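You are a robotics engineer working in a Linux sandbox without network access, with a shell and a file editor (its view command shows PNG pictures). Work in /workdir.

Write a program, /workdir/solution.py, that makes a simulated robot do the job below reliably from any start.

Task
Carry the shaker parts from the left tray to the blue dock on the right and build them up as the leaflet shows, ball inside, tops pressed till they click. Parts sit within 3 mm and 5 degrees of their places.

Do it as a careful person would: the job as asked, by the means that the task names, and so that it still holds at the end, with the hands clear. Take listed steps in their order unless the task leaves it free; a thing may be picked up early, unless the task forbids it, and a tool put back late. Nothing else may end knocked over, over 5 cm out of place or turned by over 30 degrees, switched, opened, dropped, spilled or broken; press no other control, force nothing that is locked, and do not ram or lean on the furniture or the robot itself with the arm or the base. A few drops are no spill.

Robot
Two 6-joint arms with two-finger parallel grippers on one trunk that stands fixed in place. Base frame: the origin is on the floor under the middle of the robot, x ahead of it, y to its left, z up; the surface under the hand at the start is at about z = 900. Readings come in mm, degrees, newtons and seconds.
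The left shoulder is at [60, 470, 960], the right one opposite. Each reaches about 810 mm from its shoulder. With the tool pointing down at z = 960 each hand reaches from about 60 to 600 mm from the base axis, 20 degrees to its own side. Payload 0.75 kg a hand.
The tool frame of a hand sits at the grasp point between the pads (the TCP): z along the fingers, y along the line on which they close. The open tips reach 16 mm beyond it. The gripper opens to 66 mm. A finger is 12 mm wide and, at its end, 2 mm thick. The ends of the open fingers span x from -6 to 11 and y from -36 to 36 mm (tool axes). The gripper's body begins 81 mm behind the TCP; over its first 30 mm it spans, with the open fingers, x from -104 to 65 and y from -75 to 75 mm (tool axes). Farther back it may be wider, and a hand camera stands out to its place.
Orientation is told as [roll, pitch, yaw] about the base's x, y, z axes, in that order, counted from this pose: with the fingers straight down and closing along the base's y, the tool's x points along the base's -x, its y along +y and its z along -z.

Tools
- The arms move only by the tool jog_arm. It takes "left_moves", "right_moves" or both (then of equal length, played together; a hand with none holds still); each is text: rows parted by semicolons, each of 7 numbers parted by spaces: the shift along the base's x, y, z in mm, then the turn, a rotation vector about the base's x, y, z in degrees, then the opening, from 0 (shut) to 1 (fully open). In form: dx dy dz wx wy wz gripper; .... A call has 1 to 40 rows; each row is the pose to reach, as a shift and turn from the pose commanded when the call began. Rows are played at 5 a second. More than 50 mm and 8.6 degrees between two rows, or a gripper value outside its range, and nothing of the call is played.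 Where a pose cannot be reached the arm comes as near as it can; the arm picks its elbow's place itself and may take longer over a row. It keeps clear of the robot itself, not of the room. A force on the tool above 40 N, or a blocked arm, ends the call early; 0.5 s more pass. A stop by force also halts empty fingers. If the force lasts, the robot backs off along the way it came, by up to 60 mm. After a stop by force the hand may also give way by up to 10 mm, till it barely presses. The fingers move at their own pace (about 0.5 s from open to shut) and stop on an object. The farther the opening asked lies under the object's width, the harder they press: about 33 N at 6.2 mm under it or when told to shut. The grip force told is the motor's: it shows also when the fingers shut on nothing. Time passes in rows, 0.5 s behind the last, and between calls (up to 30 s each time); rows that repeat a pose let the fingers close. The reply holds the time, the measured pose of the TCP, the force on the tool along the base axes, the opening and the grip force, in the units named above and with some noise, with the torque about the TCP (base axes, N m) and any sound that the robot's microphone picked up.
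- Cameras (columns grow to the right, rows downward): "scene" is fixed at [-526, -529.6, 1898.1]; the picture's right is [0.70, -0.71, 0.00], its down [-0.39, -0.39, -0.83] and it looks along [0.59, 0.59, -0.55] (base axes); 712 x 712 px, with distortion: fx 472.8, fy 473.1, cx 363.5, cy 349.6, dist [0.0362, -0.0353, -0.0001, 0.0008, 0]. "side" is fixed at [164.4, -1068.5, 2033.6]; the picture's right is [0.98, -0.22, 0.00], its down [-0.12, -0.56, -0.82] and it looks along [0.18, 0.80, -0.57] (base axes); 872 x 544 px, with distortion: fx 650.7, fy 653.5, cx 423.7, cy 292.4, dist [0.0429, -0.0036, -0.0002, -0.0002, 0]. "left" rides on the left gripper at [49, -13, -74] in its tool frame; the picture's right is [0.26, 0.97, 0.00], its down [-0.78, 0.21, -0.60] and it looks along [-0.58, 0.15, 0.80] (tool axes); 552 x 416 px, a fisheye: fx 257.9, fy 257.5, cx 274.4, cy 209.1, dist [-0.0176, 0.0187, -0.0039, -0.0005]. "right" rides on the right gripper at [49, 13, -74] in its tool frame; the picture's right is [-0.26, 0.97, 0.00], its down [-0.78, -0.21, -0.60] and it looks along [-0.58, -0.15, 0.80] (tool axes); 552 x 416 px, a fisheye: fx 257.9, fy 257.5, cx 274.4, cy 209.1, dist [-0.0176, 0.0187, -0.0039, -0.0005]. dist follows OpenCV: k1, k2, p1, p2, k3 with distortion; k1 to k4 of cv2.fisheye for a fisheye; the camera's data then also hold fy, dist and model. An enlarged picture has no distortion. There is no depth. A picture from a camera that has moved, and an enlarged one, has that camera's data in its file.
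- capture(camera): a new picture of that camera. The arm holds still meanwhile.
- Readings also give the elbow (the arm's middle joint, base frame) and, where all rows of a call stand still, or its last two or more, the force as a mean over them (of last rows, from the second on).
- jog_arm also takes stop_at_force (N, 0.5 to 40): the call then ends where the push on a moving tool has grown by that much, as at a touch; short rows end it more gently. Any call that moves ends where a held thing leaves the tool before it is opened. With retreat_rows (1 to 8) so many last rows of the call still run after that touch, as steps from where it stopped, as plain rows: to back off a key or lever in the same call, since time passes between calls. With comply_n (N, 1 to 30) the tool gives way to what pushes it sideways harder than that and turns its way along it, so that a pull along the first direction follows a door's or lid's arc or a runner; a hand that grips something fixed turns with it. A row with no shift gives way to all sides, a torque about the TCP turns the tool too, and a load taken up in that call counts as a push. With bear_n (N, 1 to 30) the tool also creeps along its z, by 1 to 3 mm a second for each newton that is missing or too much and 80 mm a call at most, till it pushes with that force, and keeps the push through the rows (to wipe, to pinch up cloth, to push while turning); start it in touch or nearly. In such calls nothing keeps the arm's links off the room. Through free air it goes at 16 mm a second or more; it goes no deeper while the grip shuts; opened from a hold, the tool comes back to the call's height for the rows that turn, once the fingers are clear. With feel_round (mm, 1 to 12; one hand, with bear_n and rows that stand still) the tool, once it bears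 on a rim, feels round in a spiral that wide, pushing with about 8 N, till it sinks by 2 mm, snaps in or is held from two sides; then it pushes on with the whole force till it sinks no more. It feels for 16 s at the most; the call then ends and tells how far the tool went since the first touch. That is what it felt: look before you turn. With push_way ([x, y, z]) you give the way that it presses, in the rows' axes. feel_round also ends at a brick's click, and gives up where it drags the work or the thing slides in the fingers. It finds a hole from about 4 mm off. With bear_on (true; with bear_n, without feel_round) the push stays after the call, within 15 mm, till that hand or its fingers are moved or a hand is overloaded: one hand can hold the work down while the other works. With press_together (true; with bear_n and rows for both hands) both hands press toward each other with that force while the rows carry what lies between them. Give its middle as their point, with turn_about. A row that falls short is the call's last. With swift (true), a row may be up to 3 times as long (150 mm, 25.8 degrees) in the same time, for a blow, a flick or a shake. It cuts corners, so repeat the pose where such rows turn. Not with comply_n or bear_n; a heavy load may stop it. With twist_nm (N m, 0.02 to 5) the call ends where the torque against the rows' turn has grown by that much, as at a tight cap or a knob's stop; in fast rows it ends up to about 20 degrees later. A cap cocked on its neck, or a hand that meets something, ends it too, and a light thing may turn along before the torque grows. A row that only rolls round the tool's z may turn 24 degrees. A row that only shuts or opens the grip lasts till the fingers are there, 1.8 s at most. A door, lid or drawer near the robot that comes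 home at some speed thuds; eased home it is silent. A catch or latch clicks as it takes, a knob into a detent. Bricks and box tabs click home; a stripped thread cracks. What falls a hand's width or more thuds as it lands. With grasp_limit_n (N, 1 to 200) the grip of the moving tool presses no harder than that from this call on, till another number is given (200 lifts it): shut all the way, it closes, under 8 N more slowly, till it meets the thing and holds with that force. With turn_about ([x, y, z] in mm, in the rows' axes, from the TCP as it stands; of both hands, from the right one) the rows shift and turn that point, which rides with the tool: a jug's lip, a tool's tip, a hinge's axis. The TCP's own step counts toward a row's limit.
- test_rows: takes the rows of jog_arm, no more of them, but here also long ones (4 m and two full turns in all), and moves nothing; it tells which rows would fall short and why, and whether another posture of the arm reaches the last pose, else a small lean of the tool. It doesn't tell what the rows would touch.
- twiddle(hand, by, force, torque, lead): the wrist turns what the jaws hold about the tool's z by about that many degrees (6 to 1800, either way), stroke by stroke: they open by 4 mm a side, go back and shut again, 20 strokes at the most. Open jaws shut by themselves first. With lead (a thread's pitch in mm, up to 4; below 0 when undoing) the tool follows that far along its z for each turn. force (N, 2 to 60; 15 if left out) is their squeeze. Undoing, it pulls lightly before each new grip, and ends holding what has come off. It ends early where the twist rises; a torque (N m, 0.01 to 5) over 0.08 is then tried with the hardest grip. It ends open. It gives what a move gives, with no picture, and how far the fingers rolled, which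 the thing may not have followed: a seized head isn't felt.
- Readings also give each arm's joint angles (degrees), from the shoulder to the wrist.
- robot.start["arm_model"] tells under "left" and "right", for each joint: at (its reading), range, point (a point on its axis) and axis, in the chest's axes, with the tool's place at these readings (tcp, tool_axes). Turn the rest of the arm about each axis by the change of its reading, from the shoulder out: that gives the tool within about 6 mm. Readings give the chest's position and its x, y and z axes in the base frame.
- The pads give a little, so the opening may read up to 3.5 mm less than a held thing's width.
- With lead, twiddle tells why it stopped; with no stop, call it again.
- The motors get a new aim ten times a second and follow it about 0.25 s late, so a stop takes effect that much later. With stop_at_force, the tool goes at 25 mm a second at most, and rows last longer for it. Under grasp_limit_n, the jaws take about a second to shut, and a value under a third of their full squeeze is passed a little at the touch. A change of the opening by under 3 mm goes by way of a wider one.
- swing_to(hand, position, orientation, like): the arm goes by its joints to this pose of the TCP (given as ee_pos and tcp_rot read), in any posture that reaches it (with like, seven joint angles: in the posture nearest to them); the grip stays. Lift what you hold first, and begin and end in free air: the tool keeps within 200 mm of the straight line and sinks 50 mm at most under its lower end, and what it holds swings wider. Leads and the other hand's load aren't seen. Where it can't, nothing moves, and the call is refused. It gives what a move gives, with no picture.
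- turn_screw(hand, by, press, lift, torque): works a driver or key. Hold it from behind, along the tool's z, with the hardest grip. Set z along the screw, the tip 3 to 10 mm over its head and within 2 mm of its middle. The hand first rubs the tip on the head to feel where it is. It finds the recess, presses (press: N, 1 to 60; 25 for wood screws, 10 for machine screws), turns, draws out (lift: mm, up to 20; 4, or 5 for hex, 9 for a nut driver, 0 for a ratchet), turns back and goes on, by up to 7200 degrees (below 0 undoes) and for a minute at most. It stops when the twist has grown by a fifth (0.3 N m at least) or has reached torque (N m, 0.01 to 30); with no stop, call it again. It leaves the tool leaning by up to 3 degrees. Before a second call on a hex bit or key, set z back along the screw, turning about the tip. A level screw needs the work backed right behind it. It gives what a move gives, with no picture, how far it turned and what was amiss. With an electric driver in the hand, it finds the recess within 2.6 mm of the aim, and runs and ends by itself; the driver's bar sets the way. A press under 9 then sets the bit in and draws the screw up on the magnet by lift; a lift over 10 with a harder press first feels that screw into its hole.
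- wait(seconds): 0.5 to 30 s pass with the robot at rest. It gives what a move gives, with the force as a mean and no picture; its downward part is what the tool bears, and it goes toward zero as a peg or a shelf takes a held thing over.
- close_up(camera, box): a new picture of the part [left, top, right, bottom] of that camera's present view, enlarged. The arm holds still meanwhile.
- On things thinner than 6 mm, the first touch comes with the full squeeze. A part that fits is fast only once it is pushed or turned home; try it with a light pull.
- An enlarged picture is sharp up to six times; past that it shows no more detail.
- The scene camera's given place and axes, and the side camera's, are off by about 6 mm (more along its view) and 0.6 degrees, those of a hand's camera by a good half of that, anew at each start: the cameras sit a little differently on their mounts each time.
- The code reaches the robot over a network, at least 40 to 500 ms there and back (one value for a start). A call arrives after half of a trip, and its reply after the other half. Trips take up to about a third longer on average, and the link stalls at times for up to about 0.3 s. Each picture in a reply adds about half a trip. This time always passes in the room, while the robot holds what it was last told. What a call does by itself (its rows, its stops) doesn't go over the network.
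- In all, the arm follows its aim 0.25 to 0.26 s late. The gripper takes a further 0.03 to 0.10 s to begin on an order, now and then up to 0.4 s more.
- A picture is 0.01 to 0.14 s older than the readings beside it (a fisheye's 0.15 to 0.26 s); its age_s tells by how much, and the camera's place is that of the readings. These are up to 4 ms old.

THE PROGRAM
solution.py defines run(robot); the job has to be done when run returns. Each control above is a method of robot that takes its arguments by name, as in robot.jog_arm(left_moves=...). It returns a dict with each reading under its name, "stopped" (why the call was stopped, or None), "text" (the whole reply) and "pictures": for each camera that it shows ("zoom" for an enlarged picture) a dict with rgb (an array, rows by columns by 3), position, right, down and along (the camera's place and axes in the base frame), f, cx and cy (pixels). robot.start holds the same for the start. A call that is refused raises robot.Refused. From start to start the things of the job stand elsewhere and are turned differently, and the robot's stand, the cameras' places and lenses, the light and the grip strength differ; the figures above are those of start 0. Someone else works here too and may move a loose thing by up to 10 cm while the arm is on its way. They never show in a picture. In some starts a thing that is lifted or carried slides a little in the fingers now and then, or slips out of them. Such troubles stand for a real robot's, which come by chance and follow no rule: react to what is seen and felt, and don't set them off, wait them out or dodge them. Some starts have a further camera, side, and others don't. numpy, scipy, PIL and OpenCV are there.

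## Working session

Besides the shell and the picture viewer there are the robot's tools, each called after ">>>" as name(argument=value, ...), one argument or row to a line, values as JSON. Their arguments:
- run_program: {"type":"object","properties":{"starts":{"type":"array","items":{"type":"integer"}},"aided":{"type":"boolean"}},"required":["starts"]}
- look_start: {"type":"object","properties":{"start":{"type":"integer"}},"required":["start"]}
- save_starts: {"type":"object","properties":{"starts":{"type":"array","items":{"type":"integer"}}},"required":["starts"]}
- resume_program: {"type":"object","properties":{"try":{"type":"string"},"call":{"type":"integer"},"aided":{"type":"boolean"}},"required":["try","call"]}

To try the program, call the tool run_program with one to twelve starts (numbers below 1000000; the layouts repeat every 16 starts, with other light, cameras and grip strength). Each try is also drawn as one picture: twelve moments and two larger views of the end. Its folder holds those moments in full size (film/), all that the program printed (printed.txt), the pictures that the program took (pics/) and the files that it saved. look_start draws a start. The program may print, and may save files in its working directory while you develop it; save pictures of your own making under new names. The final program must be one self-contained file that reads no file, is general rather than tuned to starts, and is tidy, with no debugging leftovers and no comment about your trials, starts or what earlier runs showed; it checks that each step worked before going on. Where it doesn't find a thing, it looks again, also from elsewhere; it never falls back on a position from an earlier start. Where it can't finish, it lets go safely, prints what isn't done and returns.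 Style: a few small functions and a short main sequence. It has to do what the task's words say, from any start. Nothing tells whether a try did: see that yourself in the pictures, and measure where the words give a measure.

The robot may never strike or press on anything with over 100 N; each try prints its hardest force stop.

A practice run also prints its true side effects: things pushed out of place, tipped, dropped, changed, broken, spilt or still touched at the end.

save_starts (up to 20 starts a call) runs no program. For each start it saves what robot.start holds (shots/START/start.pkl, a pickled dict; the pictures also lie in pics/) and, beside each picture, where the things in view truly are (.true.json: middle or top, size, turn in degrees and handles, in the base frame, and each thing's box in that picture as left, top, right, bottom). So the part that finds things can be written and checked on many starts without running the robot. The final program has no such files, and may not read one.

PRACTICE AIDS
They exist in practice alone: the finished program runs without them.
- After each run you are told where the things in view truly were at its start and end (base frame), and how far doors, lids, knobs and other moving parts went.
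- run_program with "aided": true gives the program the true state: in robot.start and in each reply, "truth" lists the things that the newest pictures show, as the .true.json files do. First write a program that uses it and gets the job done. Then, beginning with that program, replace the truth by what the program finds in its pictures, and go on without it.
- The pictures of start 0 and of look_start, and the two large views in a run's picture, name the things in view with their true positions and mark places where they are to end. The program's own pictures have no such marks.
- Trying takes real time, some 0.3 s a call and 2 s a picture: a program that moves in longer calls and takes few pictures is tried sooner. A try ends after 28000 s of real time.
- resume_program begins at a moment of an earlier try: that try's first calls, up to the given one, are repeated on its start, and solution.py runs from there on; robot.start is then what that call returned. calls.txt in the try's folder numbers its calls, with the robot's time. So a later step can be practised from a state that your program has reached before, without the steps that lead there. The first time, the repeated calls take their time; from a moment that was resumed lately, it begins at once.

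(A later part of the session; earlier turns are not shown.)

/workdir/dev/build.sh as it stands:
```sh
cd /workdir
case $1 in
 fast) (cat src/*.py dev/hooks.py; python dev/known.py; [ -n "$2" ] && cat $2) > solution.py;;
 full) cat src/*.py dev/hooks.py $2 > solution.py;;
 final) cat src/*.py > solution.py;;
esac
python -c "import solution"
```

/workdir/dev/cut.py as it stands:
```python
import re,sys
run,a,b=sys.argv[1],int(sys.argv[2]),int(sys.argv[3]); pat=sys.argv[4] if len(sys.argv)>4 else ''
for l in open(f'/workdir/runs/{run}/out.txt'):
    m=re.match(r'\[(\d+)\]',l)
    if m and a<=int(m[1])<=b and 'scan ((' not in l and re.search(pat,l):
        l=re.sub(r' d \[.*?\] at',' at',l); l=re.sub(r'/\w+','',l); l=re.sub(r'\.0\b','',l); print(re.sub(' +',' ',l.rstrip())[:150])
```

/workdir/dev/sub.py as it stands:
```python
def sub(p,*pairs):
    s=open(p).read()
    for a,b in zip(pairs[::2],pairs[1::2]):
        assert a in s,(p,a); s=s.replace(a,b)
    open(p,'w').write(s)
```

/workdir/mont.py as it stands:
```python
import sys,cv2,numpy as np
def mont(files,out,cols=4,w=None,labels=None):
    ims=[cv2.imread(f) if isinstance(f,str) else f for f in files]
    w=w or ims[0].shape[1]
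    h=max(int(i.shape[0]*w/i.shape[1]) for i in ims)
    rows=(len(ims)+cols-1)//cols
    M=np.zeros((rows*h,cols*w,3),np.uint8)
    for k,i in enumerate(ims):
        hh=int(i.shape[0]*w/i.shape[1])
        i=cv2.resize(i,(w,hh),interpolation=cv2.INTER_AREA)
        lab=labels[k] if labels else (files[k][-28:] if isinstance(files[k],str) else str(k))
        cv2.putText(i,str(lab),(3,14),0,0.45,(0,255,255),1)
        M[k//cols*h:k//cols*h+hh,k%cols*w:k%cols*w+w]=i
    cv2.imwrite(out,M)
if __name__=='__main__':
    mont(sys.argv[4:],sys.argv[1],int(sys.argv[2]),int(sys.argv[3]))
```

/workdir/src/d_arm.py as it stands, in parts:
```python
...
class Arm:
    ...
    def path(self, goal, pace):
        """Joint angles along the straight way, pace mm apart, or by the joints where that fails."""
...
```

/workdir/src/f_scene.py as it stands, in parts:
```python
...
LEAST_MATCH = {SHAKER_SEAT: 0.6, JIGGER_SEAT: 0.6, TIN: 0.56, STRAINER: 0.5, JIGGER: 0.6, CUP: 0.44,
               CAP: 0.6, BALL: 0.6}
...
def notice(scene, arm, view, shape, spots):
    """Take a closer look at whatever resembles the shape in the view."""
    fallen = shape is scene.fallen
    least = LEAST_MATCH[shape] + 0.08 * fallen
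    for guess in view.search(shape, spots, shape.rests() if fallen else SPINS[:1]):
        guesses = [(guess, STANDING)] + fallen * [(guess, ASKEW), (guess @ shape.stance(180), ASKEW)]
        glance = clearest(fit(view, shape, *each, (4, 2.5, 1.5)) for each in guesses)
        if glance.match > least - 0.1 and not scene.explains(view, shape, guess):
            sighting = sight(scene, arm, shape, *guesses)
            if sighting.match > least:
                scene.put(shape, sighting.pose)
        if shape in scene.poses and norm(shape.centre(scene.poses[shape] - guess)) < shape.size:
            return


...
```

```bash
cd /workdir && cat dev/hooks.py; echo ------; cat dev/drop.py; echo -----; cat dev/rep.sh; echo -----; cat dev/fallen.py; echo ----; cat dev/known.py; ls runs | tail -20
```

```text
# ======== development hooks
import pickle as _pk, time as _time, sys as _sys, builtins as _bi
np.set_printoptions(precision=2,suppress=True,linewidth=200)
LOG=[]; PLAYS=[]; OUT={}; CALLS=[0]; LAST={}
def P(*a): _bi.print(f'[{CALLS[0]}]',*a,file=open('out.txt','a'))
def print(*a): _bi.print(*a); P('PRINT',*a)
def _stack(n=9):
    f=_sys._getframe(2); o=[]
    while f and len(o)<n:
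        if not f.f_code.co_name.startswith(('_','<')): o.append(f.f_code.co_name)
        f=f.f_back
    return o
TN={'tin':'shaker tin','ball':'chilling ball','strainer':'strainer top','cap':'shaker cap','jigger':'copper jigger'}
class _Spy:
    def __init__(s,r): s._r=r; s.start=r.start; s.Refused=r.Refused
    def __getattr__(s,n):
        f=getattr(s._r,n)
        def _g(**k):
            CALLS[0]+=1; r=f(**k)
            if r.get('heard'): P('HEARD',r['heard'],n,_stack(4),r.get('right_ft_force'))
            if r.get('stopped'): P('STOPPED',r['stopped'],_stack())
            if 'short' in r.get('text',''): P('TEXT',r['text'][:400])
            if n in('capture','close_up'):
                LAST['truth']=r.get('truth') or []
                for t in LAST['truth']:
                    if t['name'] in TN.values() and t['centre'][2]<890: raise Lost('dev: off the counter')
                    if t['name'] in('shaker dock','drying tray'):
                        o=LAST.setdefault(t['name'],t['centre'])
                        if norm(np.subtract(o,t['centre']))>2.5: P('MOVED',t['name'],o,t['centre']); LAST[t['name']]=t['centre']
            LAST['clock']=r.get('clock',LAST.get('clock')); return r
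        return _g
_vinit=View.__init__
def _vi(self,picture,*a,**k):
    _vinit(self,picture,*a,**k); self.picture=picture
View.__init__=_vi
_snap=Arm.snap
def _sn(self,target,radius,*a,**k):
    v=_snap(self,target,radius,*a,**k)
    p=dict(v.picture); p['png']=cv2.imencode('.png',p.pop('rgb'))[1]
    LOG.append(dict(side=self.side,joints=self.joints,errors=self.errors,width=self.width,target=np.array(target),radius=radius,pic=p,pose=self.pose,camera=v.camera,told_mount=self.told_mount,call=CALLS[0],stack=_stack(),truth=LAST.get('truth')))
    return v
Arm.snap=_sn
_play=Arm.play
def _pl(self,*a,**k):
    try: return _play(self,*a,**k)
    finally: PLAYS.append(dict(side=self.side,q=self.joints,aim=self.aim,pose=self.pose,push=self.push,width=self.width,call=CALLS[0],stack=_stack()))
Arm.play=_pl
_bf=best_fit; MATCHES=[]
def best_fit(view,shape,guess,doubt,others):
    s=_bf(view,shape,guess,doubt,others); MATCHES.append(round(float(s.match),2)); LAST['others']=others; return s
_sight=sight
def sight(scene,arm,shape,*guesses):
    MATCHES.clear(); s=_sight(scene,arm,shape,*guesses); (guess,doubt),others=guesses[0],LAST['others']; t=[(t['centre'],t.get('tilt')) for t in LAST.get('truth',[]) if t['name']==TN.get(shape.name)]
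    LOG[-1].update(items=[(shape.name,s.pose)],match=s.match,guess=guess,doubt=doubt,others=[(o.name,p) for o,p in others])
    P(f'  #{len(LOG)-1}',LOG[-1]['side'][0],'/'.join([n for n in LOG[-1]['stack'] if n not in('sight','sightings','measure','remeasure')][:2]),shape.name,'%.2f'%s.match,*([MATCHES] if len(MATCHES)>1 else []),'d',gap(s.pose,guess)[:5],'at',place(s.pose@shape.middle).round(1),'lean %.1f'%lean(s.pose),*t)
    return s
def _trace(name,fmt):
    f=globals()[name]
    def _w(*a,**k):
        r=f(*a,**k); P(name,fmt(a,r)); return r
    globals()[name]=_w
_trace('scan',lambda a,r:(a[1:],[s.name for s in a[0].poses if s in a[0].loose()],len(a[0].cups)))
_trace('pick',lambda a,r:(a[1].side,a[2].name,'tilt %.0f width %.1f'%(180-lean(a[3]),a[1].width)))
_trace('free_spot',lambda a,r:a[1].centre(r[0]))
_trace('plan',lambda a,r:(a[1].side,a[2].name,'%.1f'%r[0],'tilt %.0f'%(180-lean(r[1]))))
_trace('placing',lambda a,r:'lean %.0f tilt %.0f'%(lean(r),180-lean(r@inv(a[1].hold))))
_trace('seen_at_goal',lambda a,r:(a[1].name,r))
_trace('tamp',lambda a,r:a[1].name)
_land=Arm.land
def _ld(self,goal,*a,**k):
    _land(self,goal,*a,**k); P('landed',gap(self.pose,goal)[:3],self.push)
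Arm.land=_ld
_trace('install',lambda a,r:(a[1].name,LAST['clock']))
_cal=calibrate
def calibrate(scene):
    key=round(float(np.sum(scene.left.robot.start['pictures']['scene']['position']))+scene.left.robot.start['pictures']['scene']['f'],1)
    if key in globals().get('KNOWN',{}):
        c=Calibration([scene.left,scene.right]); c.plates={DOCK:None,TRAY:None}; c.assume(np.array(KNOWN[key]))
        for pl,po in c.plates.items(): scene.put_plate(pl,po)
    else: _cal(scene)
    OUT['key']=key; OUT['x']=np.concatenate([scene.left.errors,scene.right.errors]+[(*p[:2,3],bearing(p[:3,0])) for p in scene.plates.values()]); P('calibrated',OUT['x'][36:])
_run=run
def run(robot):
    t=_time.time()
    try: _run(_Spy(robot))
    finally:
        P('real %.0f cpu %.0f'%(_time.time()-t,_time.process_time()),'pictures',len(LOG))
        st=dict(robot.start); st['pictures']={k:dict(v,rgb=np.zeros(v['rgb'].shape[:2]+(0,))) for k,v in st.get('pictures',{}).items()}
        _pk.dump(dict(log=LOG,start=st,plays=PLAYS,**OUT),open('log.pkl','wb'))
------


# ======== development: let go of each part once in mid-carry, to practise the recovery
_pl2=Arm.play; DROPPED={}; RNG=[]
def _pd(self,aims,openings=None):
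    st=_stack()
    if not RNG: RNG.append(np.random.default_rng(int(abs(self.joints.sum())*1000)+globals().get('SEED',0)))
    if self.load and openings is None and DROPPED.get(self.load,0)<1 and ('travel' in st or 'bring_over' in st) and RNG[0].random()<len(aims)/45:
        k=RNG[0].integers(len(aims)); aims=list(aims[:k+3]); was=self.opening
        _pl2(self,aims,[was]*k+[min(was+25,66)]*(len(aims)-k)); P('INJECTED',self.load.name,place(self.pose@self.hold),st[:4])
        _pl2(self,[self.aim]*4,[self.opening]*2+[was]*2)
        DROPPED[self.load]=DROPPED.get(self.load,0)+1
        raise Trouble('injected drop')
    return _pl2(self,aims,openings)
Arm.play=_pd
-----
for d in /workdir/runs/$1_start*; do echo "== $(basename $d)"; grep -h "PRINT\|INJECTED\|TEXT\|MOVED\|thud\|real \|tamp" $d/out.txt | grep -v "injected drop" | sed 's/; the commanded pose.*//; s/PRINT //' | cut -c1-${2:-130}; done
-----
"""offline: search for fallen parts in the logged tile views"""
exec(open('/workdir/dev/off.py').read())
import time
TN={'tin':'shaker tin','ball':'chilling ball','strainer':'strainer top','cap':'shaker cap','jigger':'copper jigger'}
for run in sys.argv[1:]:
    d=load(run); sc=Scene(*d['arms'].values()); x=d['x']
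    sc.put_plate(DOCK,frame((*x[36:38],900),x[38]*UP)); sc.put_plate(TRAY,frame((*x[39:41],900),x[41]*UP))
    for i,l in enumerate(d['log']):
        if l['stack'][:2]==['look','scan']:
            for n,tn in TN.items():
                for t in l['truth']:
                    if t['name']==tn and n!='ball' and t['tilt']>20 and norm(np.array(t['centre'])-l['target'])<130:
                        v=view_of(d,l,own=True); st=np.arange(-170,171,2.5); sp=sc.on_ground(l['target']+grid(st,st,[0])); sh=NM[n]; t0=time.time(); G=list(v.search(sh,sp,sh.rests())); t1=time.time()-t0
                        o=[]
                        for g in G[:4]:
                            gl=max(fit(v,sh,*e,(4,2.5,1.5)).match for e in [(g,STANDING),(g,ASKEW),(g@sh.stance(180),ASKEW)])
                            o.append(('*' if norm(sh.centre(g)-t['centre'])<20 else '')+'%.2f/%.2f'%(v.likeness(sh,g[None])[0],gl))
                        print(run,i,n,t['tilt'],'%.1fs'%t1,len(G),*o)
----
import pickle,glob,os,numpy as np
K=pickle.load(open('/workdir/dev/KNOWN.pkl','rb')) if os.path.exists('/workdir/dev/KNOWN.pkl') else {}
for s,x in pickle.load(open('/workdir/dev/CAL.pkl','rb')).items():
    c=pickle.load(open(f'/workdir/shots/{s}/start.pkl','rb'))['pictures']['scene']; K.setdefault(round(float(np.sum(c['position']))+c['f'],1),x)
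for f in glob.glob('/workdir/runs/*/log.pkl'):
    if not os.path.exists(f+'.seen'):
        d=pickle.load(open(f,'rb')); open(f+'.seen','w')
        if 'key' in d: K[d['key']]=d['x']
pickle.dump(K,open('/workdir/dev/KNOWN.pkl','wb'))
print('KNOWN='+repr({k:np.round(v,4).tolist() for k,v in K.items()}))
012_start6
013_start0
013_start5
014_start0
015_start0
016_start0
016_start1
016_start2
016_start7
017_start3
018_start0
018_start1
018_start2
018_start3
019_start13
019_start4
019_start5
019_start6
019_start7
019_start9
```

View /workdir/start0/pics/000_scene.png

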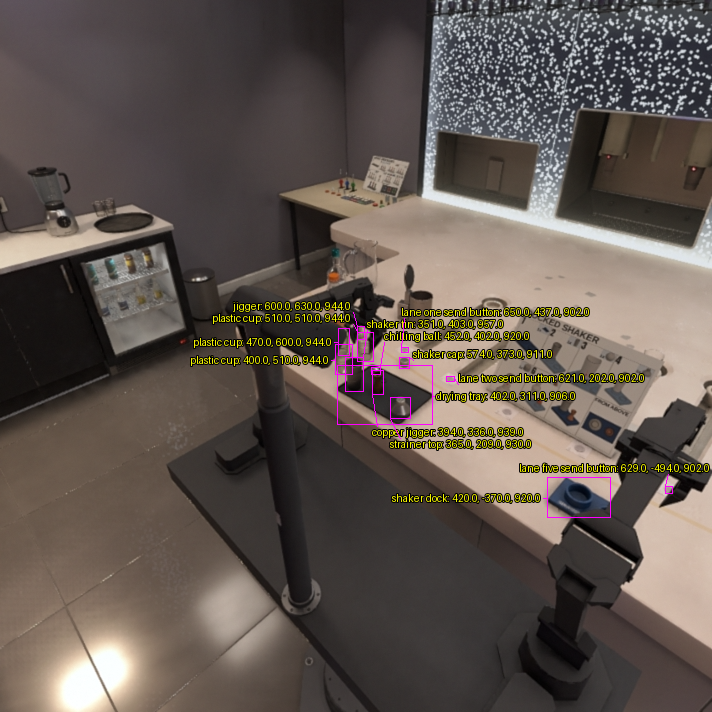

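```bash
cd /workdir && cat dev/off.py; timeout 560 python dev/fallen.py 019_start13 019_start5 019_start7 019_start9 018_start3 2>&1 | cut -c1-150 | head -70
```

```text
"""offline helpers"""
import sys,glob,pickle,json,os
sys.path[:0]=['/workdir']
from mont import mont
for _f in sorted(glob.glob('/workdir/src/*.py')): exec(compile(open(_f).read(),_f,'exec'))
np.set_printoptions(precision=2,suppress=True,linewidth=200)
class Fake:
    def __init__(s,st): s.start=st
    def wait(s,**k): return s.start
    def capture(s,camera): return s.start
def load(run):
    d=pickle.load(open(f'/workdir/runs/{run}/log.pkl','rb'))
    if 'left' not in d['start']['pictures']: d['start']['pictures']=pickle.load(open('/workdir/shots/0/start.pkl','rb'))['pictures']
    d['arms']={s:Arm(Fake(d['start']),s) for s in('left','right')}
    for l in d['log']:
        d['arms'][l['side']].told_mount=l['told_mount']
    for a in d['arms'].values(): a.set_errors(a.errors)
    return d
def view_of(d,l,target=None,radius=None,own=False,bare=False):
    a=d['arms'][l['side']]; a.width=l['width']; a.joints=l['joints']
    if own: a.set_errors(l['errors'])
    p=dict(l['pic'],rgb=cv2.imdecode(l['pic']['png'],1))
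    return View(p,a.pose@a.mount,l['target'] if target is None else target,radius or l['radius'],[] if bare else apply(a.pose,finger_pieces(a.width)))
def truth(s):
    T={}
    for k in os.listdir('/workdir/shots'):
      if int(k)%16==s%16:
        for f in glob.glob(f'/workdir/shots/{k}/pics/*.true.json'):
            for t in json.load(open(f))['things']:
                if t['name']=='plastic cup': T.setdefault('cups',{})[tuple(t['centre'])]=t
                else: T[t['name']]=t
    return T
def show(v,items=(),gamma=.7,k=1):
    im=(255*(v.rgb/255)**gamma).astype(np.uint8)[...,::-1].copy(); im[v.clear==0]=im[v.clear==0]//2+np.uint8([60,0,0])
    im=cv2.resize(im,None,fx=k,fy=k)
    for n,(shape,pose) in enumerate(items):
        for u in v.outline(shape,pose)[1]: cv2.circle(im,tuple(np.round(((u+.5)*k-.5)*16).astype(int).tolist()),10,[(0,255,0),(0,0,255),(255,255,0),(0,255,255),(255,0,255),(255,128,0)][min(n,5)],-1,cv2.LINE_AA,4)
    return np.ascontiguousarray(np.rot90(im,-1))
NM={s.name:s for s in [*LEAST_MATCH,DOCK,TRAY]}
019_start13 28 tin 87 1.8s 3 *0.67/0.81 0.40/0.40 0.39/0.39
019_start13 30 tin 87 1.8s 2 *0.58/0.78 0.36/0.46
019_start13 158 strainer 115 2.2s 1 *0.69/0.71
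019_start13 160 strainer 115 2.1s 1 *0.52/0.34
019_start13 161 strainer 115 2.2s 1 *0.83/0.86
019_start13 163 strainer 115 2.2s 1 *0.59/0.73
019_start9 48 tin 93 1.7s 5 *0.46/0.49 0.45/0.48 0.41/0.42 0.39/0.40
019_start9 51 tin 93 1.8s 7 0.52/0.56 *0.49/0.57 0.46/0.40 0.43/0.53
019_start9 75 tin 93 1.8s 6 *0.51/0.65 0.44/0.41 0.38/0.44 0.44/0.44
019_start9 77 tin 93 1.7s 7 *0.49/0.54 0.47/0.55 0.44/0.47 0.42/0.40
019_start9 99 tin 93 2.0s 8 *0.49/0.55 0.44/0.42 0.44/0.51 0.44/0.43
019_start9 111 tin 93 1.9s 4 0.45/0.44 *0.45/0.63 0.43/0.48 0.37/0.35
019_start9 114 tin 93 1.8s 7 *0.50/0.80 0.50/0.56 0.46/0.42 0.43/0.56
019_start9 252 jigger 87 2.2s 13 0.52/0.56 0.49/0.52 *0.47/0.59 0.45/0.45
019_start9 254 jigger 87 2.2s 12 0.47/0.54 0.45/0.57 *0.43/0.88 0.30/0.80
018_start3 114 jigger 93 2.2s 2 *0.46/0.64 0.42/0.32
018_start3 115 jigger 93 2.1s 5 *0.63/0.81 0.47/0.65 0.46/0.56 0.45/0.60
018_start3 116 jigger 93 2.1s 7 *0.60/0.85 0.47/0.48 0.42/0.52 0.42/0.40
018_start3 118 jigger 93 2.2s 2 *0.60/0.76 0.43/0.44
018_start3 119 jigger 93 2.2s 10 0.56/0.57 *0.53/0.55 0.50/0.56 0.49/0.62
018_start3 121 jigger 93 2.3s 8 *0.66/0.78 0.45/0.57 0.45/0.62 0.44/0.50
018_start3 139 jigger 93 2.2s 7 *0.52/0.54 0.46/0.63 0.47/0.35 0.42/0.60
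018_start3 140 jigger 93 2.2s 5 *0.60/0.75 0.40/0.41 0.38/0.39 0.31/0.56
018_start3 142 jigger 93 2.5s 11 *0.74/0.85 0.47/0.64 0.44/0.38 0.42/0.61
018_start3 159 jigger 93 2.3s 5 *0.47/0.86 0.46/0.53 0.36/0.53 0.36/0.42
018_start3 160 jigger 93 2.4s 2 *0.66/0.79 0.33/0.55
018_start3 162 jigger 93 2.5s 3 *0.66/0.89 0.37/0.45 0.37/0.48
```

```bash
cd /workdir && python - <<'E'
import sys; sys.path.insert(0,'dev')
from sub import sub
sub('src/f_scene.py','''    fallen = shape is scene.fallen
    least = LEAST_MATCH[shape] + 0.08 * fallen
''','''    fallen, least = shape is scene.fallen, LEAST_MATCH[shape]
''','''            if sighting.match > least:
                scene.put''','''            if sighting.match > least + 0.08 * fallen:
                scene.put''')
E
bash dev/build.sh full
```

```text
(no output)
```

>>> run_program(
  starts=[8,10,11,12,14,15],
  aided=true,
)

```text
start 8: the program ran to its end; ended at 1174 s after 758 calls; force stops 0; side effects: none; picture: runs/020_start8/film.png
truly, at the start (base frame, mm): shaker tin middle [522.0, 101.0, 953.0], turned 84.0 degrees; chilling ball middle [429.0, 315.0, 920.0], turned 92.0 degrees; copper jigger middle [384.0, 204.0, 939.0], turned 165.0 degrees; strainer top middle [307.0, 154.0, 930.0], turned -96.0 degrees; shaker cap middle [514.0, 290.0, 911.0], turned 132.0 degrees; drying tray middle [352.0, 239.0, 906.0], turned -96.0 degrees; shaker dock middle [370.0, -370.0, 920.0], turned -90.0 degrees; lane two send button middle [571.0, 202.0, 902.0], slid to -0.0 (shut 0.0, open 2.0); plastic cup middle [350.0, 510.0, 944.0], turned -90.0 degrees; lane five send button middle [579.0, -494.0, 902.0], slid to -0.0 (shut 0.0, open 2.0); plastic cup middle [460.0, 510.0, 944.0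], turned 10.0 degrees; lane three send button middle [557.0, -30.0, 902.0], slid to -0.0 (shut 0.0, open 2.0); sponge middle [320.0, -810.0, 916.0]; plastic cup middle [310.0, 610.0, 944.0], turned 60.0 degrees; lane one send button middle [600.0, 437.0, 902.0], slid to -0.0 (shut 0.0, open 2.0)
truly, at the end (base frame, mm): shaker tin middle [371.0, -338.0, 969.0], turned 32.0 degrees; chilling ball middle [372.0, -338.0, 936.0], turned -1.0 degrees; copper jigger middle [369.0, -415.0, 951.0], turned 166.0 degrees; strainer top middle [371.0, -338.0, 1039.0], turned -170.0 degrees; shaker cap middle [371.0, -338.0, 1062.0], turned 59.0 degrees; plastic cup middle [350.0, 510.0, 944.0], turned -90.0 degrees; shaker dock middle [370.0, -370.0, 920.0], turned -90.0 degrees; plastic cup middle [310.0, 610.0, 944.0], turned 60.0 degrees; plastic cup middle [460.0, 510.0, 944.0], turned 10.0 degrees; plastic cup middle [420.0, 600.0, 944.0], turned -40.0 degrees; drying tray middle [352.0, 239.0, 906.0], turned -96.0 degrees; tall glass middle [350.0, 740.0, 975.0], turned -90.0 degrees; lid middle [530.0, 750.0, 1129.0], turned -70.0 degrees
truly, parts that move: lane two send button slides from 0 (shut) to 2 (open) mm: -0 at the start, -0 to -0 on the way, -0 at the end; lane five send button slides from 0 (shut) to 2 (open) mm: -0 at the start, -0 to -0 on the way, -0 at the end; lane three send button slides from 0 (shut) to 2 (open) mm: -0 at the start, -0 to -0 on the way, -0 at the end; lane one send button slides from 0 (shut) to 2 (open) mm: -0 at the start, -0 to -0 on the way, -0 at the end; lane four send button slides from 0 (shut) to 2 (open) mm: -0 at the start, -0 to -0 on the way, -0 at the end; lane six send button slides from 0 (shut) to 2 (open)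 mm: -0 at the start, -0 to -0 on the way, -0 at the end
Mishap: the tin does not show where it was expected.
The shaker is built.

start 10: the program ran to its end; ended at 1325 s after 908 calls; force stops 0; side effects: none; picture: runs/020_start10/film.png
truly, at the start (base frame, mm): shaker tin middle [475.0, 257.0, 957.0], turned -111.0 degrees; chilling ball middle [574.0, 243.0, 920.0], turned 158.0 degrees; copper jigger middle [553.0, 13.0, 935.0], turned 98.0 degrees; strainer top middle [418.0, 80.0, 930.0], turned -111.0 degrees; shaker cap middle [513.0, 143.0, 915.0], turned -161.0 degrees; drying tray middle [483.0, 152.0, 906.0], turned -111.0 degrees; plastic cup middle [450.0, 410.0, 944.0], turned -90.0 degrees; plastic cup middle [410.0, 510.0, 944.0], turned 60.0 degrees; plastic cup middle [560.0, 410.0, 944.0], turned 10.0 degrees; plastic cup middle [520.0, 500.0, 944.0], turned -40.0 degrees; lane three send button middle [657.0, -130.0, 902.0], slid to -0.0 (shut 0.0, open 2.0); lane two send button middle [671.0, 102.0, 902.0], slid to -0.0 (shut 0.0, open 2.0)
truly, at the end (base frame, mm): shaker tin middle [471.0, -438.0, 969.0], turned 168.0 degrees; chilling ball middle [472.0, -438.0, 936.0], turned 168.0 degrees; copper jigger middle [469.0, -515.0, 951.0], turned -142.0 degrees; strainer top middle [471.0, -438.0, 1039.0], turned 143.0 degrees; shaker cap middle [471.0, -438.0, 1062.0], turned -154.0 degrees; plastic cup middle [410.0, 510.0, 944.0], turned 60.0 degrees; plastic cup middle [450.0, 410.0, 944.0], turned -90.0 degrees; shaker dock middle [470.0, -470.0, 920.0], turned -90.0 degrees; tall glass middle [450.0, 640.0, 975.0], turned -90.0 degrees; plastic cup middle [520.0, 500.0, 944.0], turned -40.0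 degrees; plastic cup middle [560.0, 410.0, 944.0], turned 10.0 degrees; lid middle [630.0, 650.0, 1129.0], turned -70.0 degrees
truly, parts that move: lane three send button slides from 0 (shut) to 2 (open) mm: -0 at the start, -0 to -0 on the way, -0 at the end; lane two send button slides from 0 (shut) to 2 (open) mm: -0 at the start, -0 to -0 on the way, -0 at the end; lane four send button slides from 0 (shut) to 2 (open) mm: -0 at the start, -0 to -0 on the way, -0 at the end; lane five send button slides from 0 (shut) to 2 (open) mm: -0 at the start, -0 to -0 on the way, -0 at the end; lane one send button slides from 0 (shut) to 2 (open) mm: -0 at the start, -0 to -0 on the way, -0 at the end; lane six send button slides from 0 (shut) to 2 (open) mm: -0 at the start, -0 to -0 on the way, -0 at the end
Mishap: the tin does not show where it was expected.
Mishap: the right arm was stopped: stopped in row 1 (right hand): the held thing left the tool; the commanded pose is now the measured one.
Mishap: the jigger did not come down on the counter.
Mishap: the right arm was stopped: stopped in row 9 (right hand): the held thing left the tool; the commanded pose is now the measured one.
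Mishap: the jigger did not come down on the counter.
The shaker is built.

start 11: the program ran to its end; ended at 969 s after 646 calls; force stops 0; side effects: none; picture: runs/020_start11/film.png
truly, at the start (base frame, mm): shaker tin middle [324.0, 387.0, 957.0], turned 34.0 degrees; chilling ball middle [524.0, 407.0, 916.0], turned -58.0 degrees; copper jigger middle [319.0, 70.0, 935.0], turned -126.0 degrees; strainer top middle [313.0, 270.0, 930.0], turned 103.0 degrees; shaker cap middle [418.0, 314.0, 915.0], turned -22.0 degrees; drying tray middle [346.0, 341.0, 906.0], turned -90.0 degrees; shaker dock middle [370.0, -320.0, 920.0], turned -90.0 degrees; plastic cup middle [350.0, 560.0, 944.0], turned -90.0 degrees; lane two send button middle [571.0, 252.0, 902.0], slid to -0.0 (shut 0.0, open 2.0); plastic cup middle [460.0, 560.0, 944.0], turned 10.0 degrees; sponge middle [320.0, -760.0, 916.0]; lane five send button middle [579.0, -444.0, 902.0], slid to -0.0 (shut 0.0, open 2.0); plastic cup middle [310.0, 660.0, 944.0], turned 60.0 degrees; plastic cup middle [420.0, 650.0, 944.0], turned -40.0 degrees; lane one send button middle [600.0, 487.0, 902.0], slid to -0.0 (shut 0.0, open 2.0); lane three send button middle [557.0, 20.0, 902.0], slid to -0.0 (shut 0.0, open 2.0)
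truly, at the end (base frame, mm): shaker tin middle [371.0, -288.0, 969.0], turned -46.0 degrees; chilling ball middle [373.0, -291.0, 936.0], turned -159.0 degrees; copper jigger middle [371.0, -364.0, 951.0], turned -103.0 degrees; strainer top middle [371.0, -288.0, 1039.0], turned 39.0 degrees; shaker cap middle [371.0, -288.0, 1062.0], turned -92.0 degrees; plastic cup middle [350.0, 560.0, 944.0], turned -90.0 degrees; drying tray middle [346.0, 341.0, 906.0], turned -90.0 degrees; shaker dock middle [370.0, -320.0, 920.0], turned -90.0 degrees; plastic cup middle [310.0, 660.0, 944.0], turned 60.0 degrees; plastic cup middle [460.0, 560.0, 944.0], turned 10.0 degrees; plastic cup middle [420.0, 650.0, 944.0], turned -40.0 degrees; sponge middle [320.0, -760.0, 916.0]; lane five send button middle [579.0, -444.0, 902.0], slid to -0.0 (shut 0.0, open 2.0)
truly, parts that move: lane two send button slides from 0 (shut) to 2 (open) mm: -0 at the start, -0 to -0 on the way, -0 at the end; lane five send button slides from 0 (shut) to 2 (open) mm: -0 at the start, -0 to -0 on the way, -0 at the end; lane one send button slides from 0 (shut) to 2 (open) mm: -0 at the start, -0 to -0 on the way, -0 at the end; lane three send button slides from 0 (shut) to 2 (open) mm: -0 at the start, -0 to -0 on the way, -0 at the end; lane four send button slides from 0 (shut) to 2 (open) mm: -0 at the start, -0 to -0 on the way, -0 at the end; lane six send button slides from 0 (shut) to 2 (open) mm: -0 at the start, -0 to -0 on the way, -0 at the end; shaker lid turns from 0 (shut) to 100 (open) degrees: 100 at the start, 100 to 100 on the way, 100 at the end
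Mishap: the tin does not show where it was expected.
The shaker is built.

start 12: the program ran to its end; ended at 1118 s after 655 calls; force stops 0; side effects: none; picture: runs/020_start12/film.png
truly, at the start (base frame, mm): shaker tin middle [309.0, 379.0, 957.0], turned 9.0 degrees; chilling ball middle [513.0, 366.0, 916.0], turned -16.0 degrees; copper jigger middle [492.0, 101.0, 935.0], turned -179.0 degrees; strainer top middle [330.0, 206.0, 930.0], turned -144.0 degrees; shaker cap middle [445.0, -11.0, 911.0], turned 32.0 degrees; drying tray middle [341.0, 296.0, 906.0], turned -91.0 degrees; plastic cup middle [350.0, 510.0, 944.0], turned -90.0 degrees; shaker dock middle [370.0, -370.0, 920.0], turned -90.0 degrees; plastic cup middle [460.0, 510.0, 944.0], turned 10.0 degrees; lane two send button middle [571.0, 202.0, 902.0], slid to -0.0 (shut 0.0, open 2.0); plastic cup middle [310.0, 610.0, 944.0], turned 60.0 degrees; plastic cup middle [420.0, 600.0, 944.0], turned -40.0 degrees; lane one send button middle [600.0, 437.0, 902.0], slid to -0.0 (shut 0.0, open 2.0); lane five send button middle [579.0, -494.0, 902.0], slid to -0.0 (shut 0.0, open 2.0); sponge middle [320.0, -810.0, 916.0]; jigger middle [550.0, 630.0, 944.0], turned -90.0 degrees
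truly, at the end (base frame, mm): shaker tin middle [370.0, -338.0, 969.0], turned -53.0 degrees; chilling ball middle [367.0, -340.0, 936.0], turned -101.0 degrees; copper jigger middle [369.0, -415.0, 951.0], turned -166.0 degrees; strainer top middle [370.0, -338.0, 1039.0], turned 166.0 degrees; shaker cap middle [370.0, -338.0, 1062.0], turned 6.0 degrees; plastic cup middle [350.0, 510.0, 944.0], turned -90.0 degrees; shaker dock middle [370.0, -370.0, 920.0], turned -90.0 degrees; plastic cup middle [310.0, 610.0, 944.0], turned 60.0 degrees; drying tray middle [341.0, 296.0, 906.0], turned -91.0 degrees; plastic cup middle [460.0, 510.0, 944.0], turned 10.0 degrees; plastic cup middle [420.0, 600.0, 944.0], turned -40.0 degrees; tall glass middle [350.0, 740.0, 975.0], turned -90.0 degrees; lid middle [530.0, 750.0, 1129.0], turned -70.0 degrees
truly, parts that move: lane two send button slides from 0 (shut) to 2 (open) mm: -0 at the start, -0 to -0 on the way, -0 at the end; lane one send button slides from 0 (shut) to 2 (open) mm: -0 at the start, -0 to -0 on the way, -0 at the end; lane five send button slides from 0 (shut) to 2 (open) mm: -0 at the start, -0 to -0 on the way, -0 at the end; lane four send button slides from 0 (shut) to 2 (open) mm: -0 at the start, -0 to -0 on the way, -0 at the end; lane three send button slides from 0 (shut) to 2 (open) mm: -0 at the start, -0 to -0 on the way, -0 at the end; shaker lid turns from 0 (shut) to 100 (open) degrees: 100 at the start, 100 to 100 on the way, 100 at the end; lane six send button slides from 0 (shut) to 2 (open) mm: -0 at the start, -0 to -0 on the way, -0 at the end
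Mishap: the tin is not in the right hand.
Mishap: the right arm was stopped: stopped in row 1 (right hand): the held thing left the tool; the commanded pose is now the measured one.
Mishap: the strainer does not show where it was expected.
Mishap: the strainer is not in the right hand.
Mishap: the right arm was stopped: stopped in row 1 (right hand): the held thing left the tool; the commanded pose is now the measured one.
The shaker is built.

start 14: the program ran to its end; ended at 1098 s after 659 calls; force stops 0; side effects: none; picture: runs/020_start14/film.png
truly, at the start (base frame, mm): shaker tin middle [386.0, 380.0, 957.0], turned -172.0 degrees; chilling ball middle [554.0, 337.0, 916.0], turned -53.0 degrees; copper jigger middle [472.0, 89.0, 935.0], turned -81.0 degrees; strainer top middle [382.0, 235.0, 930.0], turned -104.0 degrees; shaker cap middle [541.0, 183.0, 911.0], turned -36.0 degrees; shaker dock middle [420.0, -370.0, 920.0], turned -90.0 degrees; drying tray middle [403.0, 289.0, 906.0], turned -90.0 degrees; plastic cup middle [400.0, 510.0, 944.0], turned -90.0 degrees; plastic cup middle [510.0, 510.0, 944.0], turned 10.0 degrees; plastic cup middle [360.0, 610.0, 944.0], turned 60.0 degrees; lane five send button middle [629.0, -494.0, 902.0], slid to -0.0 (shut 0.0, open 2.0); sponge middle [370.0, -810.0, 916.0]; plastic cup middle [470.0, 600.0, 944.0], turned -40.0 degrees
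truly, at the end (base frame, mm): shaker tin middle [420.0, -338.0, 969.0], turned 105.0 degrees; chilling ball middle [419.0, -338.0, 936.0], turned -143.0 degrees; copper jigger middle [419.0, -415.0, 951.0], turned -73.0 degrees; strainer top middle [420.0, -338.0, 1039.0], turned -166.0 degrees; shaker cap middle [420.0, -338.0, 1062.0], turned -106.0 degrees; plastic cup middle [400.0, 510.0, 944.0], turned -90.0 degrees; shaker dock middle [420.0, -370.0, 920.0], turned -90.0 degrees; plastic cup middle [360.0, 610.0, 944.0], turned 60.0 degrees; drying tray middle [403.0, 289.0, 906.0], turned -90.0 degrees; plastic cup middle [510.0, 510.0, 944.0], turned 10.0 degrees; plastic cup middle [470.0, 600.0, 944.0], turned -40.0 degrees; tall glass middle [400.0, 740.0, 975.0], turned -90.0 degrees
truly, parts that move: lane five send button slides from 0 (shut) to 2 (open) mm: -0 at the start, -0 to -0 on the way, -0 at the end; lane four send button slides from 0 (shut) to 2 (open) mm: -0 at the start, -0 to -0 on the way, -0 at the end; lane three send button slides from 0 (shut) to 2 (open) mm: -0 at the start, -0 to -0 on the way, -0 at the end; lane six send button slides from 0 (shut) to 2 (open) mm: -0 at the start, -0 to -0 on the way, -0 at the end; lane two send button slides from 0 (shut) to 2 (open) mm: -0 at the start, -0 to -0 on the way, -0 at the end; lane one send button slides from 0 (shut) to 2 (open) mm: -0 at the start, -0 to -0 on the way, -0 at the end
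The shaker is built.

start 15: the program ran to its end; ended at 908 s after 614 calls; force stops 0; side effects: none; picture: runs/020_start15/film.png
truly, at the start (base frame, mm): shaker tin middle [343.0, 303.0, 957.0], turned -156.0 degrees; chilling ball middle [470.0, 307.0, 920.0], turned -164.0 degrees; copper jigger middle [562.0, 233.0, 935.0], turned -171.0 degrees; strainer top middle [370.0, 145.0, 930.0], turned -90.0 degrees; shaker cap middle [325.0, 24.0, 911.0], turned -3.0 degrees; drying tray middle [405.0, 235.0, 906.0], turned -90.0 degrees; plastic cup middle [400.0, 460.0, 944.0], turned -90.0 degrees; plastic cup middle [510.0, 460.0, 944.0], turned 10.0 degrees; plastic cup middle [360.0, 560.0, 944.0], turned 60.0 degrees; plastic cup middle [470.0, 550.0, 944.0], turned -40.0 degrees; lane two send button middle [621.0, 152.0, 902.0], slid to -0.0 (shut 0.0, open 2.0); lane three send button middle [607.0, -80.0, 902.0], slid to -0.0 (shut 0.0, open 2.0); lane one send button middle [650.0, 386.0, 902.0], slid to -0.0 (shut 0.0, open 2.0); shaker dock middle [420.0, -420.0, 920.0], turned -90.0 degrees
truly, at the end (base frame, mm): shaker tin middle [421.0, -387.0, 969.0], turned 129.0 degrees; chilling ball middle [419.0, -383.0, 936.0], turned 102.0 degrees; copper jigger middle [421.0, -465.0, 951.0], turned -174.0 degrees; strainer top middle [421.0, -387.0, 1039.0], turned -138.0 degrees; shaker cap middle [421.0, -387.0, 1062.0], turned -58.0 degrees; plastic cup middle [400.0, 460.0, 944.0], turned -90.0 degrees; plastic cup middle [360.0, 560.0, 944.0], turned 60.0 degrees; shaker dock middle [420.0, -420.0, 920.0], turned -90.0 degrees; plastic cup middle [470.0, 550.0, 944.0], turned -40.0 degrees; plastic cup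 middle [510.0, 460.0, 944.0], turned 10.0 degrees; tall glass middle [400.0, 690.0, 975.0], turned -90.0 degrees; drying tray middle [405.0, 235.0, 906.0], turned -90.0 degrees; lid middle [580.0, 700.0, 1129.0], turned -70.0 degrees
truly, parts that move: lane two send button slides from 0 (shut) to 2 (open) mm: -0 at the start, -0 to -0 on the way, -0 at the end; lane three send button slides from 0 (shut) to 2 (open) mm: -0 at the start, -0 to -0 on the way, -0 at the end; lane one send button slides from 0 (shut) to 2 (open) mm: -0 at the start, -0 to -0 on the way, -0 at the end; lane four send button slides from 0 (shut) to 2 (open) mm: -0 at the start, -0 to -0 on the way, -0 at the end; lane five send button slides from 0 (shut) to 2 (open) mm: -0 at the start, -0 to -0 on the way, -0 at the end; lane six send button slides from 0 (shut) to 2 (open) mm: -0 at the start, -0 to -0 on the way, -0 at the end
The shaker is built.
```

```bash
cd /workdir; bash dev/rep.sh 020 150; grep -n "install" runs/020_start10/out.txt
```

```text
== 020_start10
[107] Mishap: the tin does not show where it was expected.
[636] Mishap: the right arm was stopped: stopped in row 1 (right hand): the held thing left the tool
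[687] Mishap: the jigger did not come down on the counter.
[749] Mishap: the right arm was stopped: stopped in row 9 (right hand): the held thing left the tool
[802] Mishap: the jigger did not come down on the counter.
[908] The shaker is built.
[908] real 1859 cpu 196 pictures 194
== 020_start11
[109] Mishap: the tin does not show where it was expected.
[646] The shaker is built.
[646] real 1312 cpu 103 pictures 141
== 020_start12
[165] Mishap: the tin is not in the right hand.
[166] Mishap: the right arm was stopped: stopped in row 1 (right hand): the held thing left the tool
[301] Mishap: the strainer does not show where it was expected.
[374] Mishap: the strainer is not in the right hand.
[375] Mishap: the right arm was stopped: stopped in row 1 (right hand): the held thing left the tool
[655] The shaker is built.
[655] real 1463 cpu 129 pictures 155
== 020_start14
[659] The shaker is built.
[659] real 1440 cpu 106 pictures 135
== 020_start15
[614] The shaker is built.
[614] real 1170 cpu 92 pictures 132
== 020_start8
[205] Mishap: the tin does not show where it was expected.
[758] The shaker is built.
[758] real 1520 cpu 106 pictures 149
52:[236]   #62 r seen_at_goal/install tin 0.85 [0.85, 0.83] d [-0.61  0.    0.11  0.17  0.37] at [ 468.8 -435.9  969.2] lean 0.2 ([471.0, -438.0, 969.0], 0)
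54:[236] install ('tin', 330.0)
88:[336]   #85 r seen_at_goal/install ball 1.00 d [ 0.45 -0.52  0.3   0.    0.  ] at [ 469.8 -436.3  936.6] lean 0.7 ([470.0, -438.0, 936.0], 8)
90:[336] install ('ball', 464.4)
124:[450]   #107 r seen_at_goal/install strainer 0.83 [0.83, 0.85] d [-0.53 -0.03 -0.14 -0.31 -0.47] at [ 470.2 -435.8 1039.4] lean 0.6 ([471.0, -438.0, 1039.0], 0)
126:[450] install ('strainer', 610.4)
157:[566]   #126 r seen_at_goal/install cap 0.87 [0.87, 0.8] d [ 0.09  0.03 -0.47  0.15 -0.43] at [ 470.3 -435.9 1062.3] lean 0.3 ([471.0, -438.0, 1062.0], 0)
159:[566] install ('cap', 757.7)
185:[636] STOPPED stopped in row 1 (right hand): the held thing left the tool; the commanded pose is now the measured one ['play', 'follow', 'travel', 'bring_over', 'put_on', 'install', 'persist', 'run', 'run']
220:[749] STOPPED stopped in row 9 (right hand): the held thing left the tool; the commanded pose is now the measured one ['play', 'follow', 'travel', 'bring_over', 'put_on', 'install', 'persist', 'run', 'run']
261:[907]   #193 r seen_at_goal/install jigger 0.95 [0.95, 0.95] d [-0.04  0.77  0.03 -0.39 -0.23] at [ 470.1 -512.3  951.6] lean 0.4 ([469.0, -515.0, 951.0], 0)
263:[907] install ('jigger', 1321.1)
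```

View /workdir/runs/020_start10/film.png

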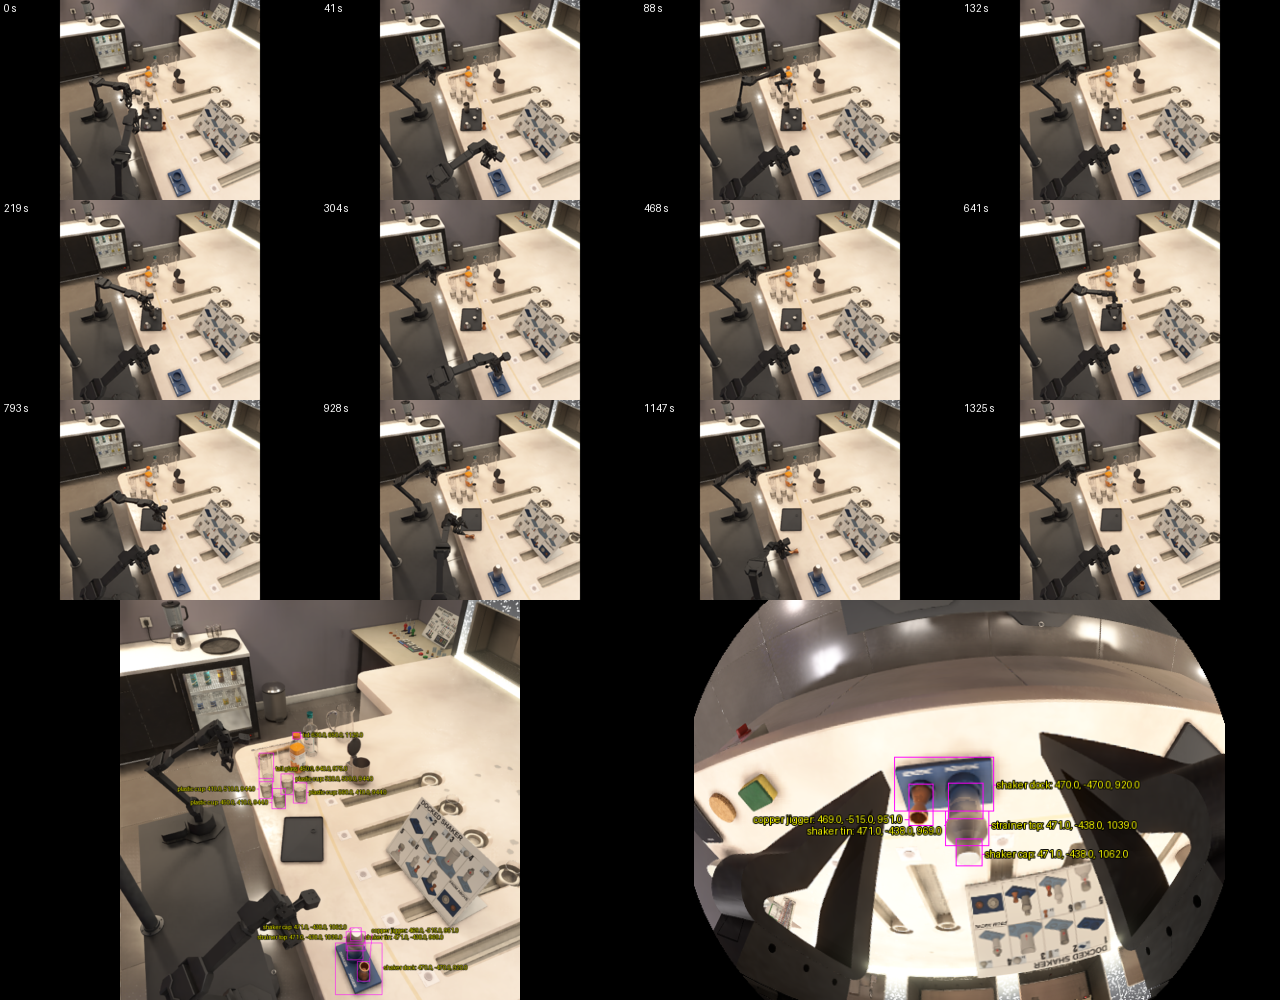

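```bash
cd /workdir && python dev/cut.py 020_start10 620 908 | cut -c1-210
```

```text
[620] #138 r pick jigger 0.95 at [432.3 -53.3 936.5] lean 0.1 ([436, -55, 935], 0)
[624] #139 r pick jigger 0.93 at [432.1 -53.5 936.4] lean 0.1 ([436, -55, 935], 0)
[630] #140 r pick jigger 0.95 at [432. -53.6 936.5] lean 0.2 ([436, -55, 935], 0)
[635] #141 r check_hold jigger 0.97 [0.97, 0.97] at [431.8 -52.3 970.2] lean 0.4 ([435, -54, 969], 0)
[635] pick ('right', 'jigger', 'tilt 15 width 30.4')
[635] placing lean 0 tilt 15
[636] STOPPED stopped in row 1 (right hand): the held thing left the tool; the commanded pose is now the measured one ['play', 'follow', 'travel', 'br
[636] PRINT Mishap: the right arm was stopped: stopped in row 1 (right hand): the held thing left the tool; the commanded pose is now the measured one
[650] #145 r notice jigger 0.89 [0.5, 0.89, 0.51] at [401.2 -32.9 918.1] lean 93.5 ([404, -35, 918], 93)
[654] #147 r notice jigger 0.76 [0.35, 0.76, 0.45] at [400.8 -32.9 917.7] lean 93.1 ([404, -35, 918], 93)
[654] plan ('right', 'jigger', '12.9', 'tilt 48')
[658] free_spot [432.21 30. 918.32]
[658] plan ('left', 'jigger', '12.9', 'tilt 43')
[658] plan ('right', 'jigger', '12.9', 'tilt 38')
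[662] #149 r pick jigger 0.86 [0.86, 0.91] at [400.6 -33.4 918.6] lean 93.1 ([404, -35, 918], 93)
[666] #150 r pick jigger 0.91 [0.84, 0.91] at [400.7 -33.3 919.1] lean 92.3 ([404, -35, 918], 93)
[672] #151 r pick jigger 0.89 [0.89, 0.9] at [400.6 -33.5 919.5] lean 92.4 ([404, -35, 918], 93)
[676] #152 r check_hold jigger 0.98 [0.98, 0.99] at [402. -33.3 946.2] lean 92.9 ([405, -35, 945], 94)
[676] pick ('right', 'jigger', 'tilt 38 width 30.1')
[676] placing lean 0 tilt 55
[680] #153 r check_hold jigger 0.95 [0.95, 0.95] at [432. 28.4 977.3] lean 0.6 ([437, 27, 976], 0)
[687] landed [-0.25 0.91 12.12] 9.3
[687] PRINT Mishap: the jigger did not come down on the counter.
[687] free_spot [ 429.89 -130. 918.32]
[687] placing lean 0 tilt 55
[692] #154 r check_hold jigger 0.97 [0.97, 0.97] at [ 433. -130.6 980. ] lean 1 ([436, -131, 979], 1)
[703] landed [0.01 0.99 0.26] 7.4
[724] #158 r notice jigger 0.97 [0.97, 0.97, 0.27] at [ 429.6 -127.2 936.1] lean 0.1 ([432, -130, 935], 0)
[728] #160 r notice jigger 0.89 [0.89, 0.88, 0.29] at [ 429.7 -127.4 936. ] lean 0.1 ([432, -130, 935], 0)
[728] plan ('right', 'jigger', '3', 'tilt 15')
[731] #161 r pick jigger 0.95 [0.95, 0.96] at [ 429.5 -128. 936.4] lean 0.1 ([432, -130, 935], 0)
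[736] #162 r pick jigger 0.95 [0.95, 0.95] at [ 429.5 -128.1 936.3] lean 0.2 ([432, -130, 935], 0)
[743] #163 r pick jigger 0.94 [0.94, 0.95] at [ 429.4 -127.8 936.4] lean 0.1 ([432, -130, 935], 0)
[748] #164 r check_hold jigger 0.97 [0.97, 0.97] at [ 430.5 -127.8 968. ] lean 0.4 ([433, -130, 967], 1)
[748] pick ('right', 'jigger', 'tilt 15 width 30.5')
[748] placing lean 0 tilt 15
[749] STOPPED stopped in row 9 (right hand): the held thing left the tool; the commanded pose is now the measured one ['play', 'follow', 'travel', 'br
[749] PRINT Mishap: the right arm was stopped: stopped in row 9 (right hand): the held thing left the tool; the commanded pose is now the measured one
[762] #168 r notice jigger 0.87 [0.29, 0.49, 0.87] at [ 382.3 -184.8 917.7] lean 93.8 ([384, -187, 918], 93)
[766] #170 r notice cup 0.33 at [ 271. -261.1 944.1] lean 0.1
[767] #171 r notice jigger 0.60 [0.6, 0.61, 0.39] at [ 285. -182.6 918.2] lean 93.2 ([384, -187, 918], 93)
[768] #172 r notice jigger 0.81 [0.42, 0.81, 0.48] at [ 382. -184.9 918.1] lean 93.7 ([384, -187, 918], 93)
[768] plan ('right', 'jigger', '12.2', 'tilt 49')
[772] free_spot [432.21 30. 918.32]
[772] plan ('left', 'jigger', '43673179110.8', 'tilt 49')
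[772] plan ('right', 'jigger', '13.4', 'tilt 44')
[777] #174 r pick jigger 0.93 [0.93, 0.93] at [ 381.5 -185.3 918.4] lean 93.6 ([384, -187, 918], 93)
[782] #175 r pick jigger 0.92 [0.92, 0.92] at [ 381.3 -185.2 918.6] lean 93.5 ([384, -187, 918], 93)
[789] #176 r pick jigger 0.90 [0.9, 0.88] at [ 381.5 -185.4 918.7] lean 93.6 ([384, -187, 918], 93)
[794] #177 r check_hold jigger 0.83 [0.83, 0.83] at [ 380.8 -184.4 953. ] lean 93.7 ([384, -186, 953], 93)
[794] pick ('right', 'jigger', 'tilt 44 width 29.9')
[794] placing lean 0 tilt 50
[798] #178 r check_hold jigger 0.99 [0.99, 0.99] at [430.2 31.5 970.6] lean 0.7 ([434, 30, 969], 0)
[802] landed [-1.09 1.49 12.82] 12
[802] PRINT Mishap: the jigger did not come down on the counter.
[802] free_spot [ 429.89 -130. 918.32]
[802] placing lean 0 tilt 50
[808] #179 r check_hold jigger 0.95 [0.95, 0.95] at [ 428.9 -128.2 965.5] lean 1.4 ([432, -131, 965], 1)
[820] landed [0.04 0.07 1.15] 6.4
[839] #183 r notice jigger 0.94 [0.94, 0.94, 0.25] at [ 430.8 -128.7 935.8] lean 0.1 ([433, -131, 935], 0)
[843] #185 r notice jigger 0.89 [0.89, 0.89, 0.27] at [ 430.4 -129. 935.9] lean 0.1 ([433, -131, 935], 0)
[843] plan ('right', 'jigger', '3', 'tilt 15')
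[846] #186 r pick jigger 0.93 [0.93, 0.94] at [ 430. -129.6 936.2] lean 0.1 ([433, -131, 935], 0)
[852] #187 r pick jigger 0.96 [0.96, 0.97] at [ 430.2 -129.7 936.4] lean 0.1 ([433, -131, 935], 0)
[857] #188 r pick jigger 0.96 [0.96, 0.96] at [ 430.1 -129.8 936.2] lean 0.1 ([433, -131, 935], 0)
[861] #189 r check_hold jigger 0.97 [0.97, 0.97] at [ 430.5 -129.5 962.3] lean 0.7 ([433, -131, 961], 1)
[861] pick ('right', 'jigger', 'tilt 15 width 30.5')
[861] placing lean 0 tilt 15
[865] #190 r bring_over jigger seat 1.00 at [ 470.3 -513.1 920.4] lean 0.4
[868] #191 r check_hold jigger 0.96 [0.96, 0.96] at [ 472.3 -512.9 980.2] lean 1.2 ([472, -514, 979], 1)
[895] landed [ 0.91 -0.25 0.09] 13.8
[897] #192 r check_hold jigger 0.92 [0.92, 0.93] at [ 471.2 -513.4 952.3] lean 0.1 ([471, -515, 951], 0)
[907] #193 r seen_at_goal jigger 0.95 [0.95, 0.95] at [ 470.1 -512.3 951.6] lean 0.4 ([469, -515, 951], 0)
[907] seen_at_goal ('jigger', True)
[907] install ('jigger', 1321.1)
[908] PRINT The shaker is built.
[908] real 1859 cpu 196 pictures 194
```

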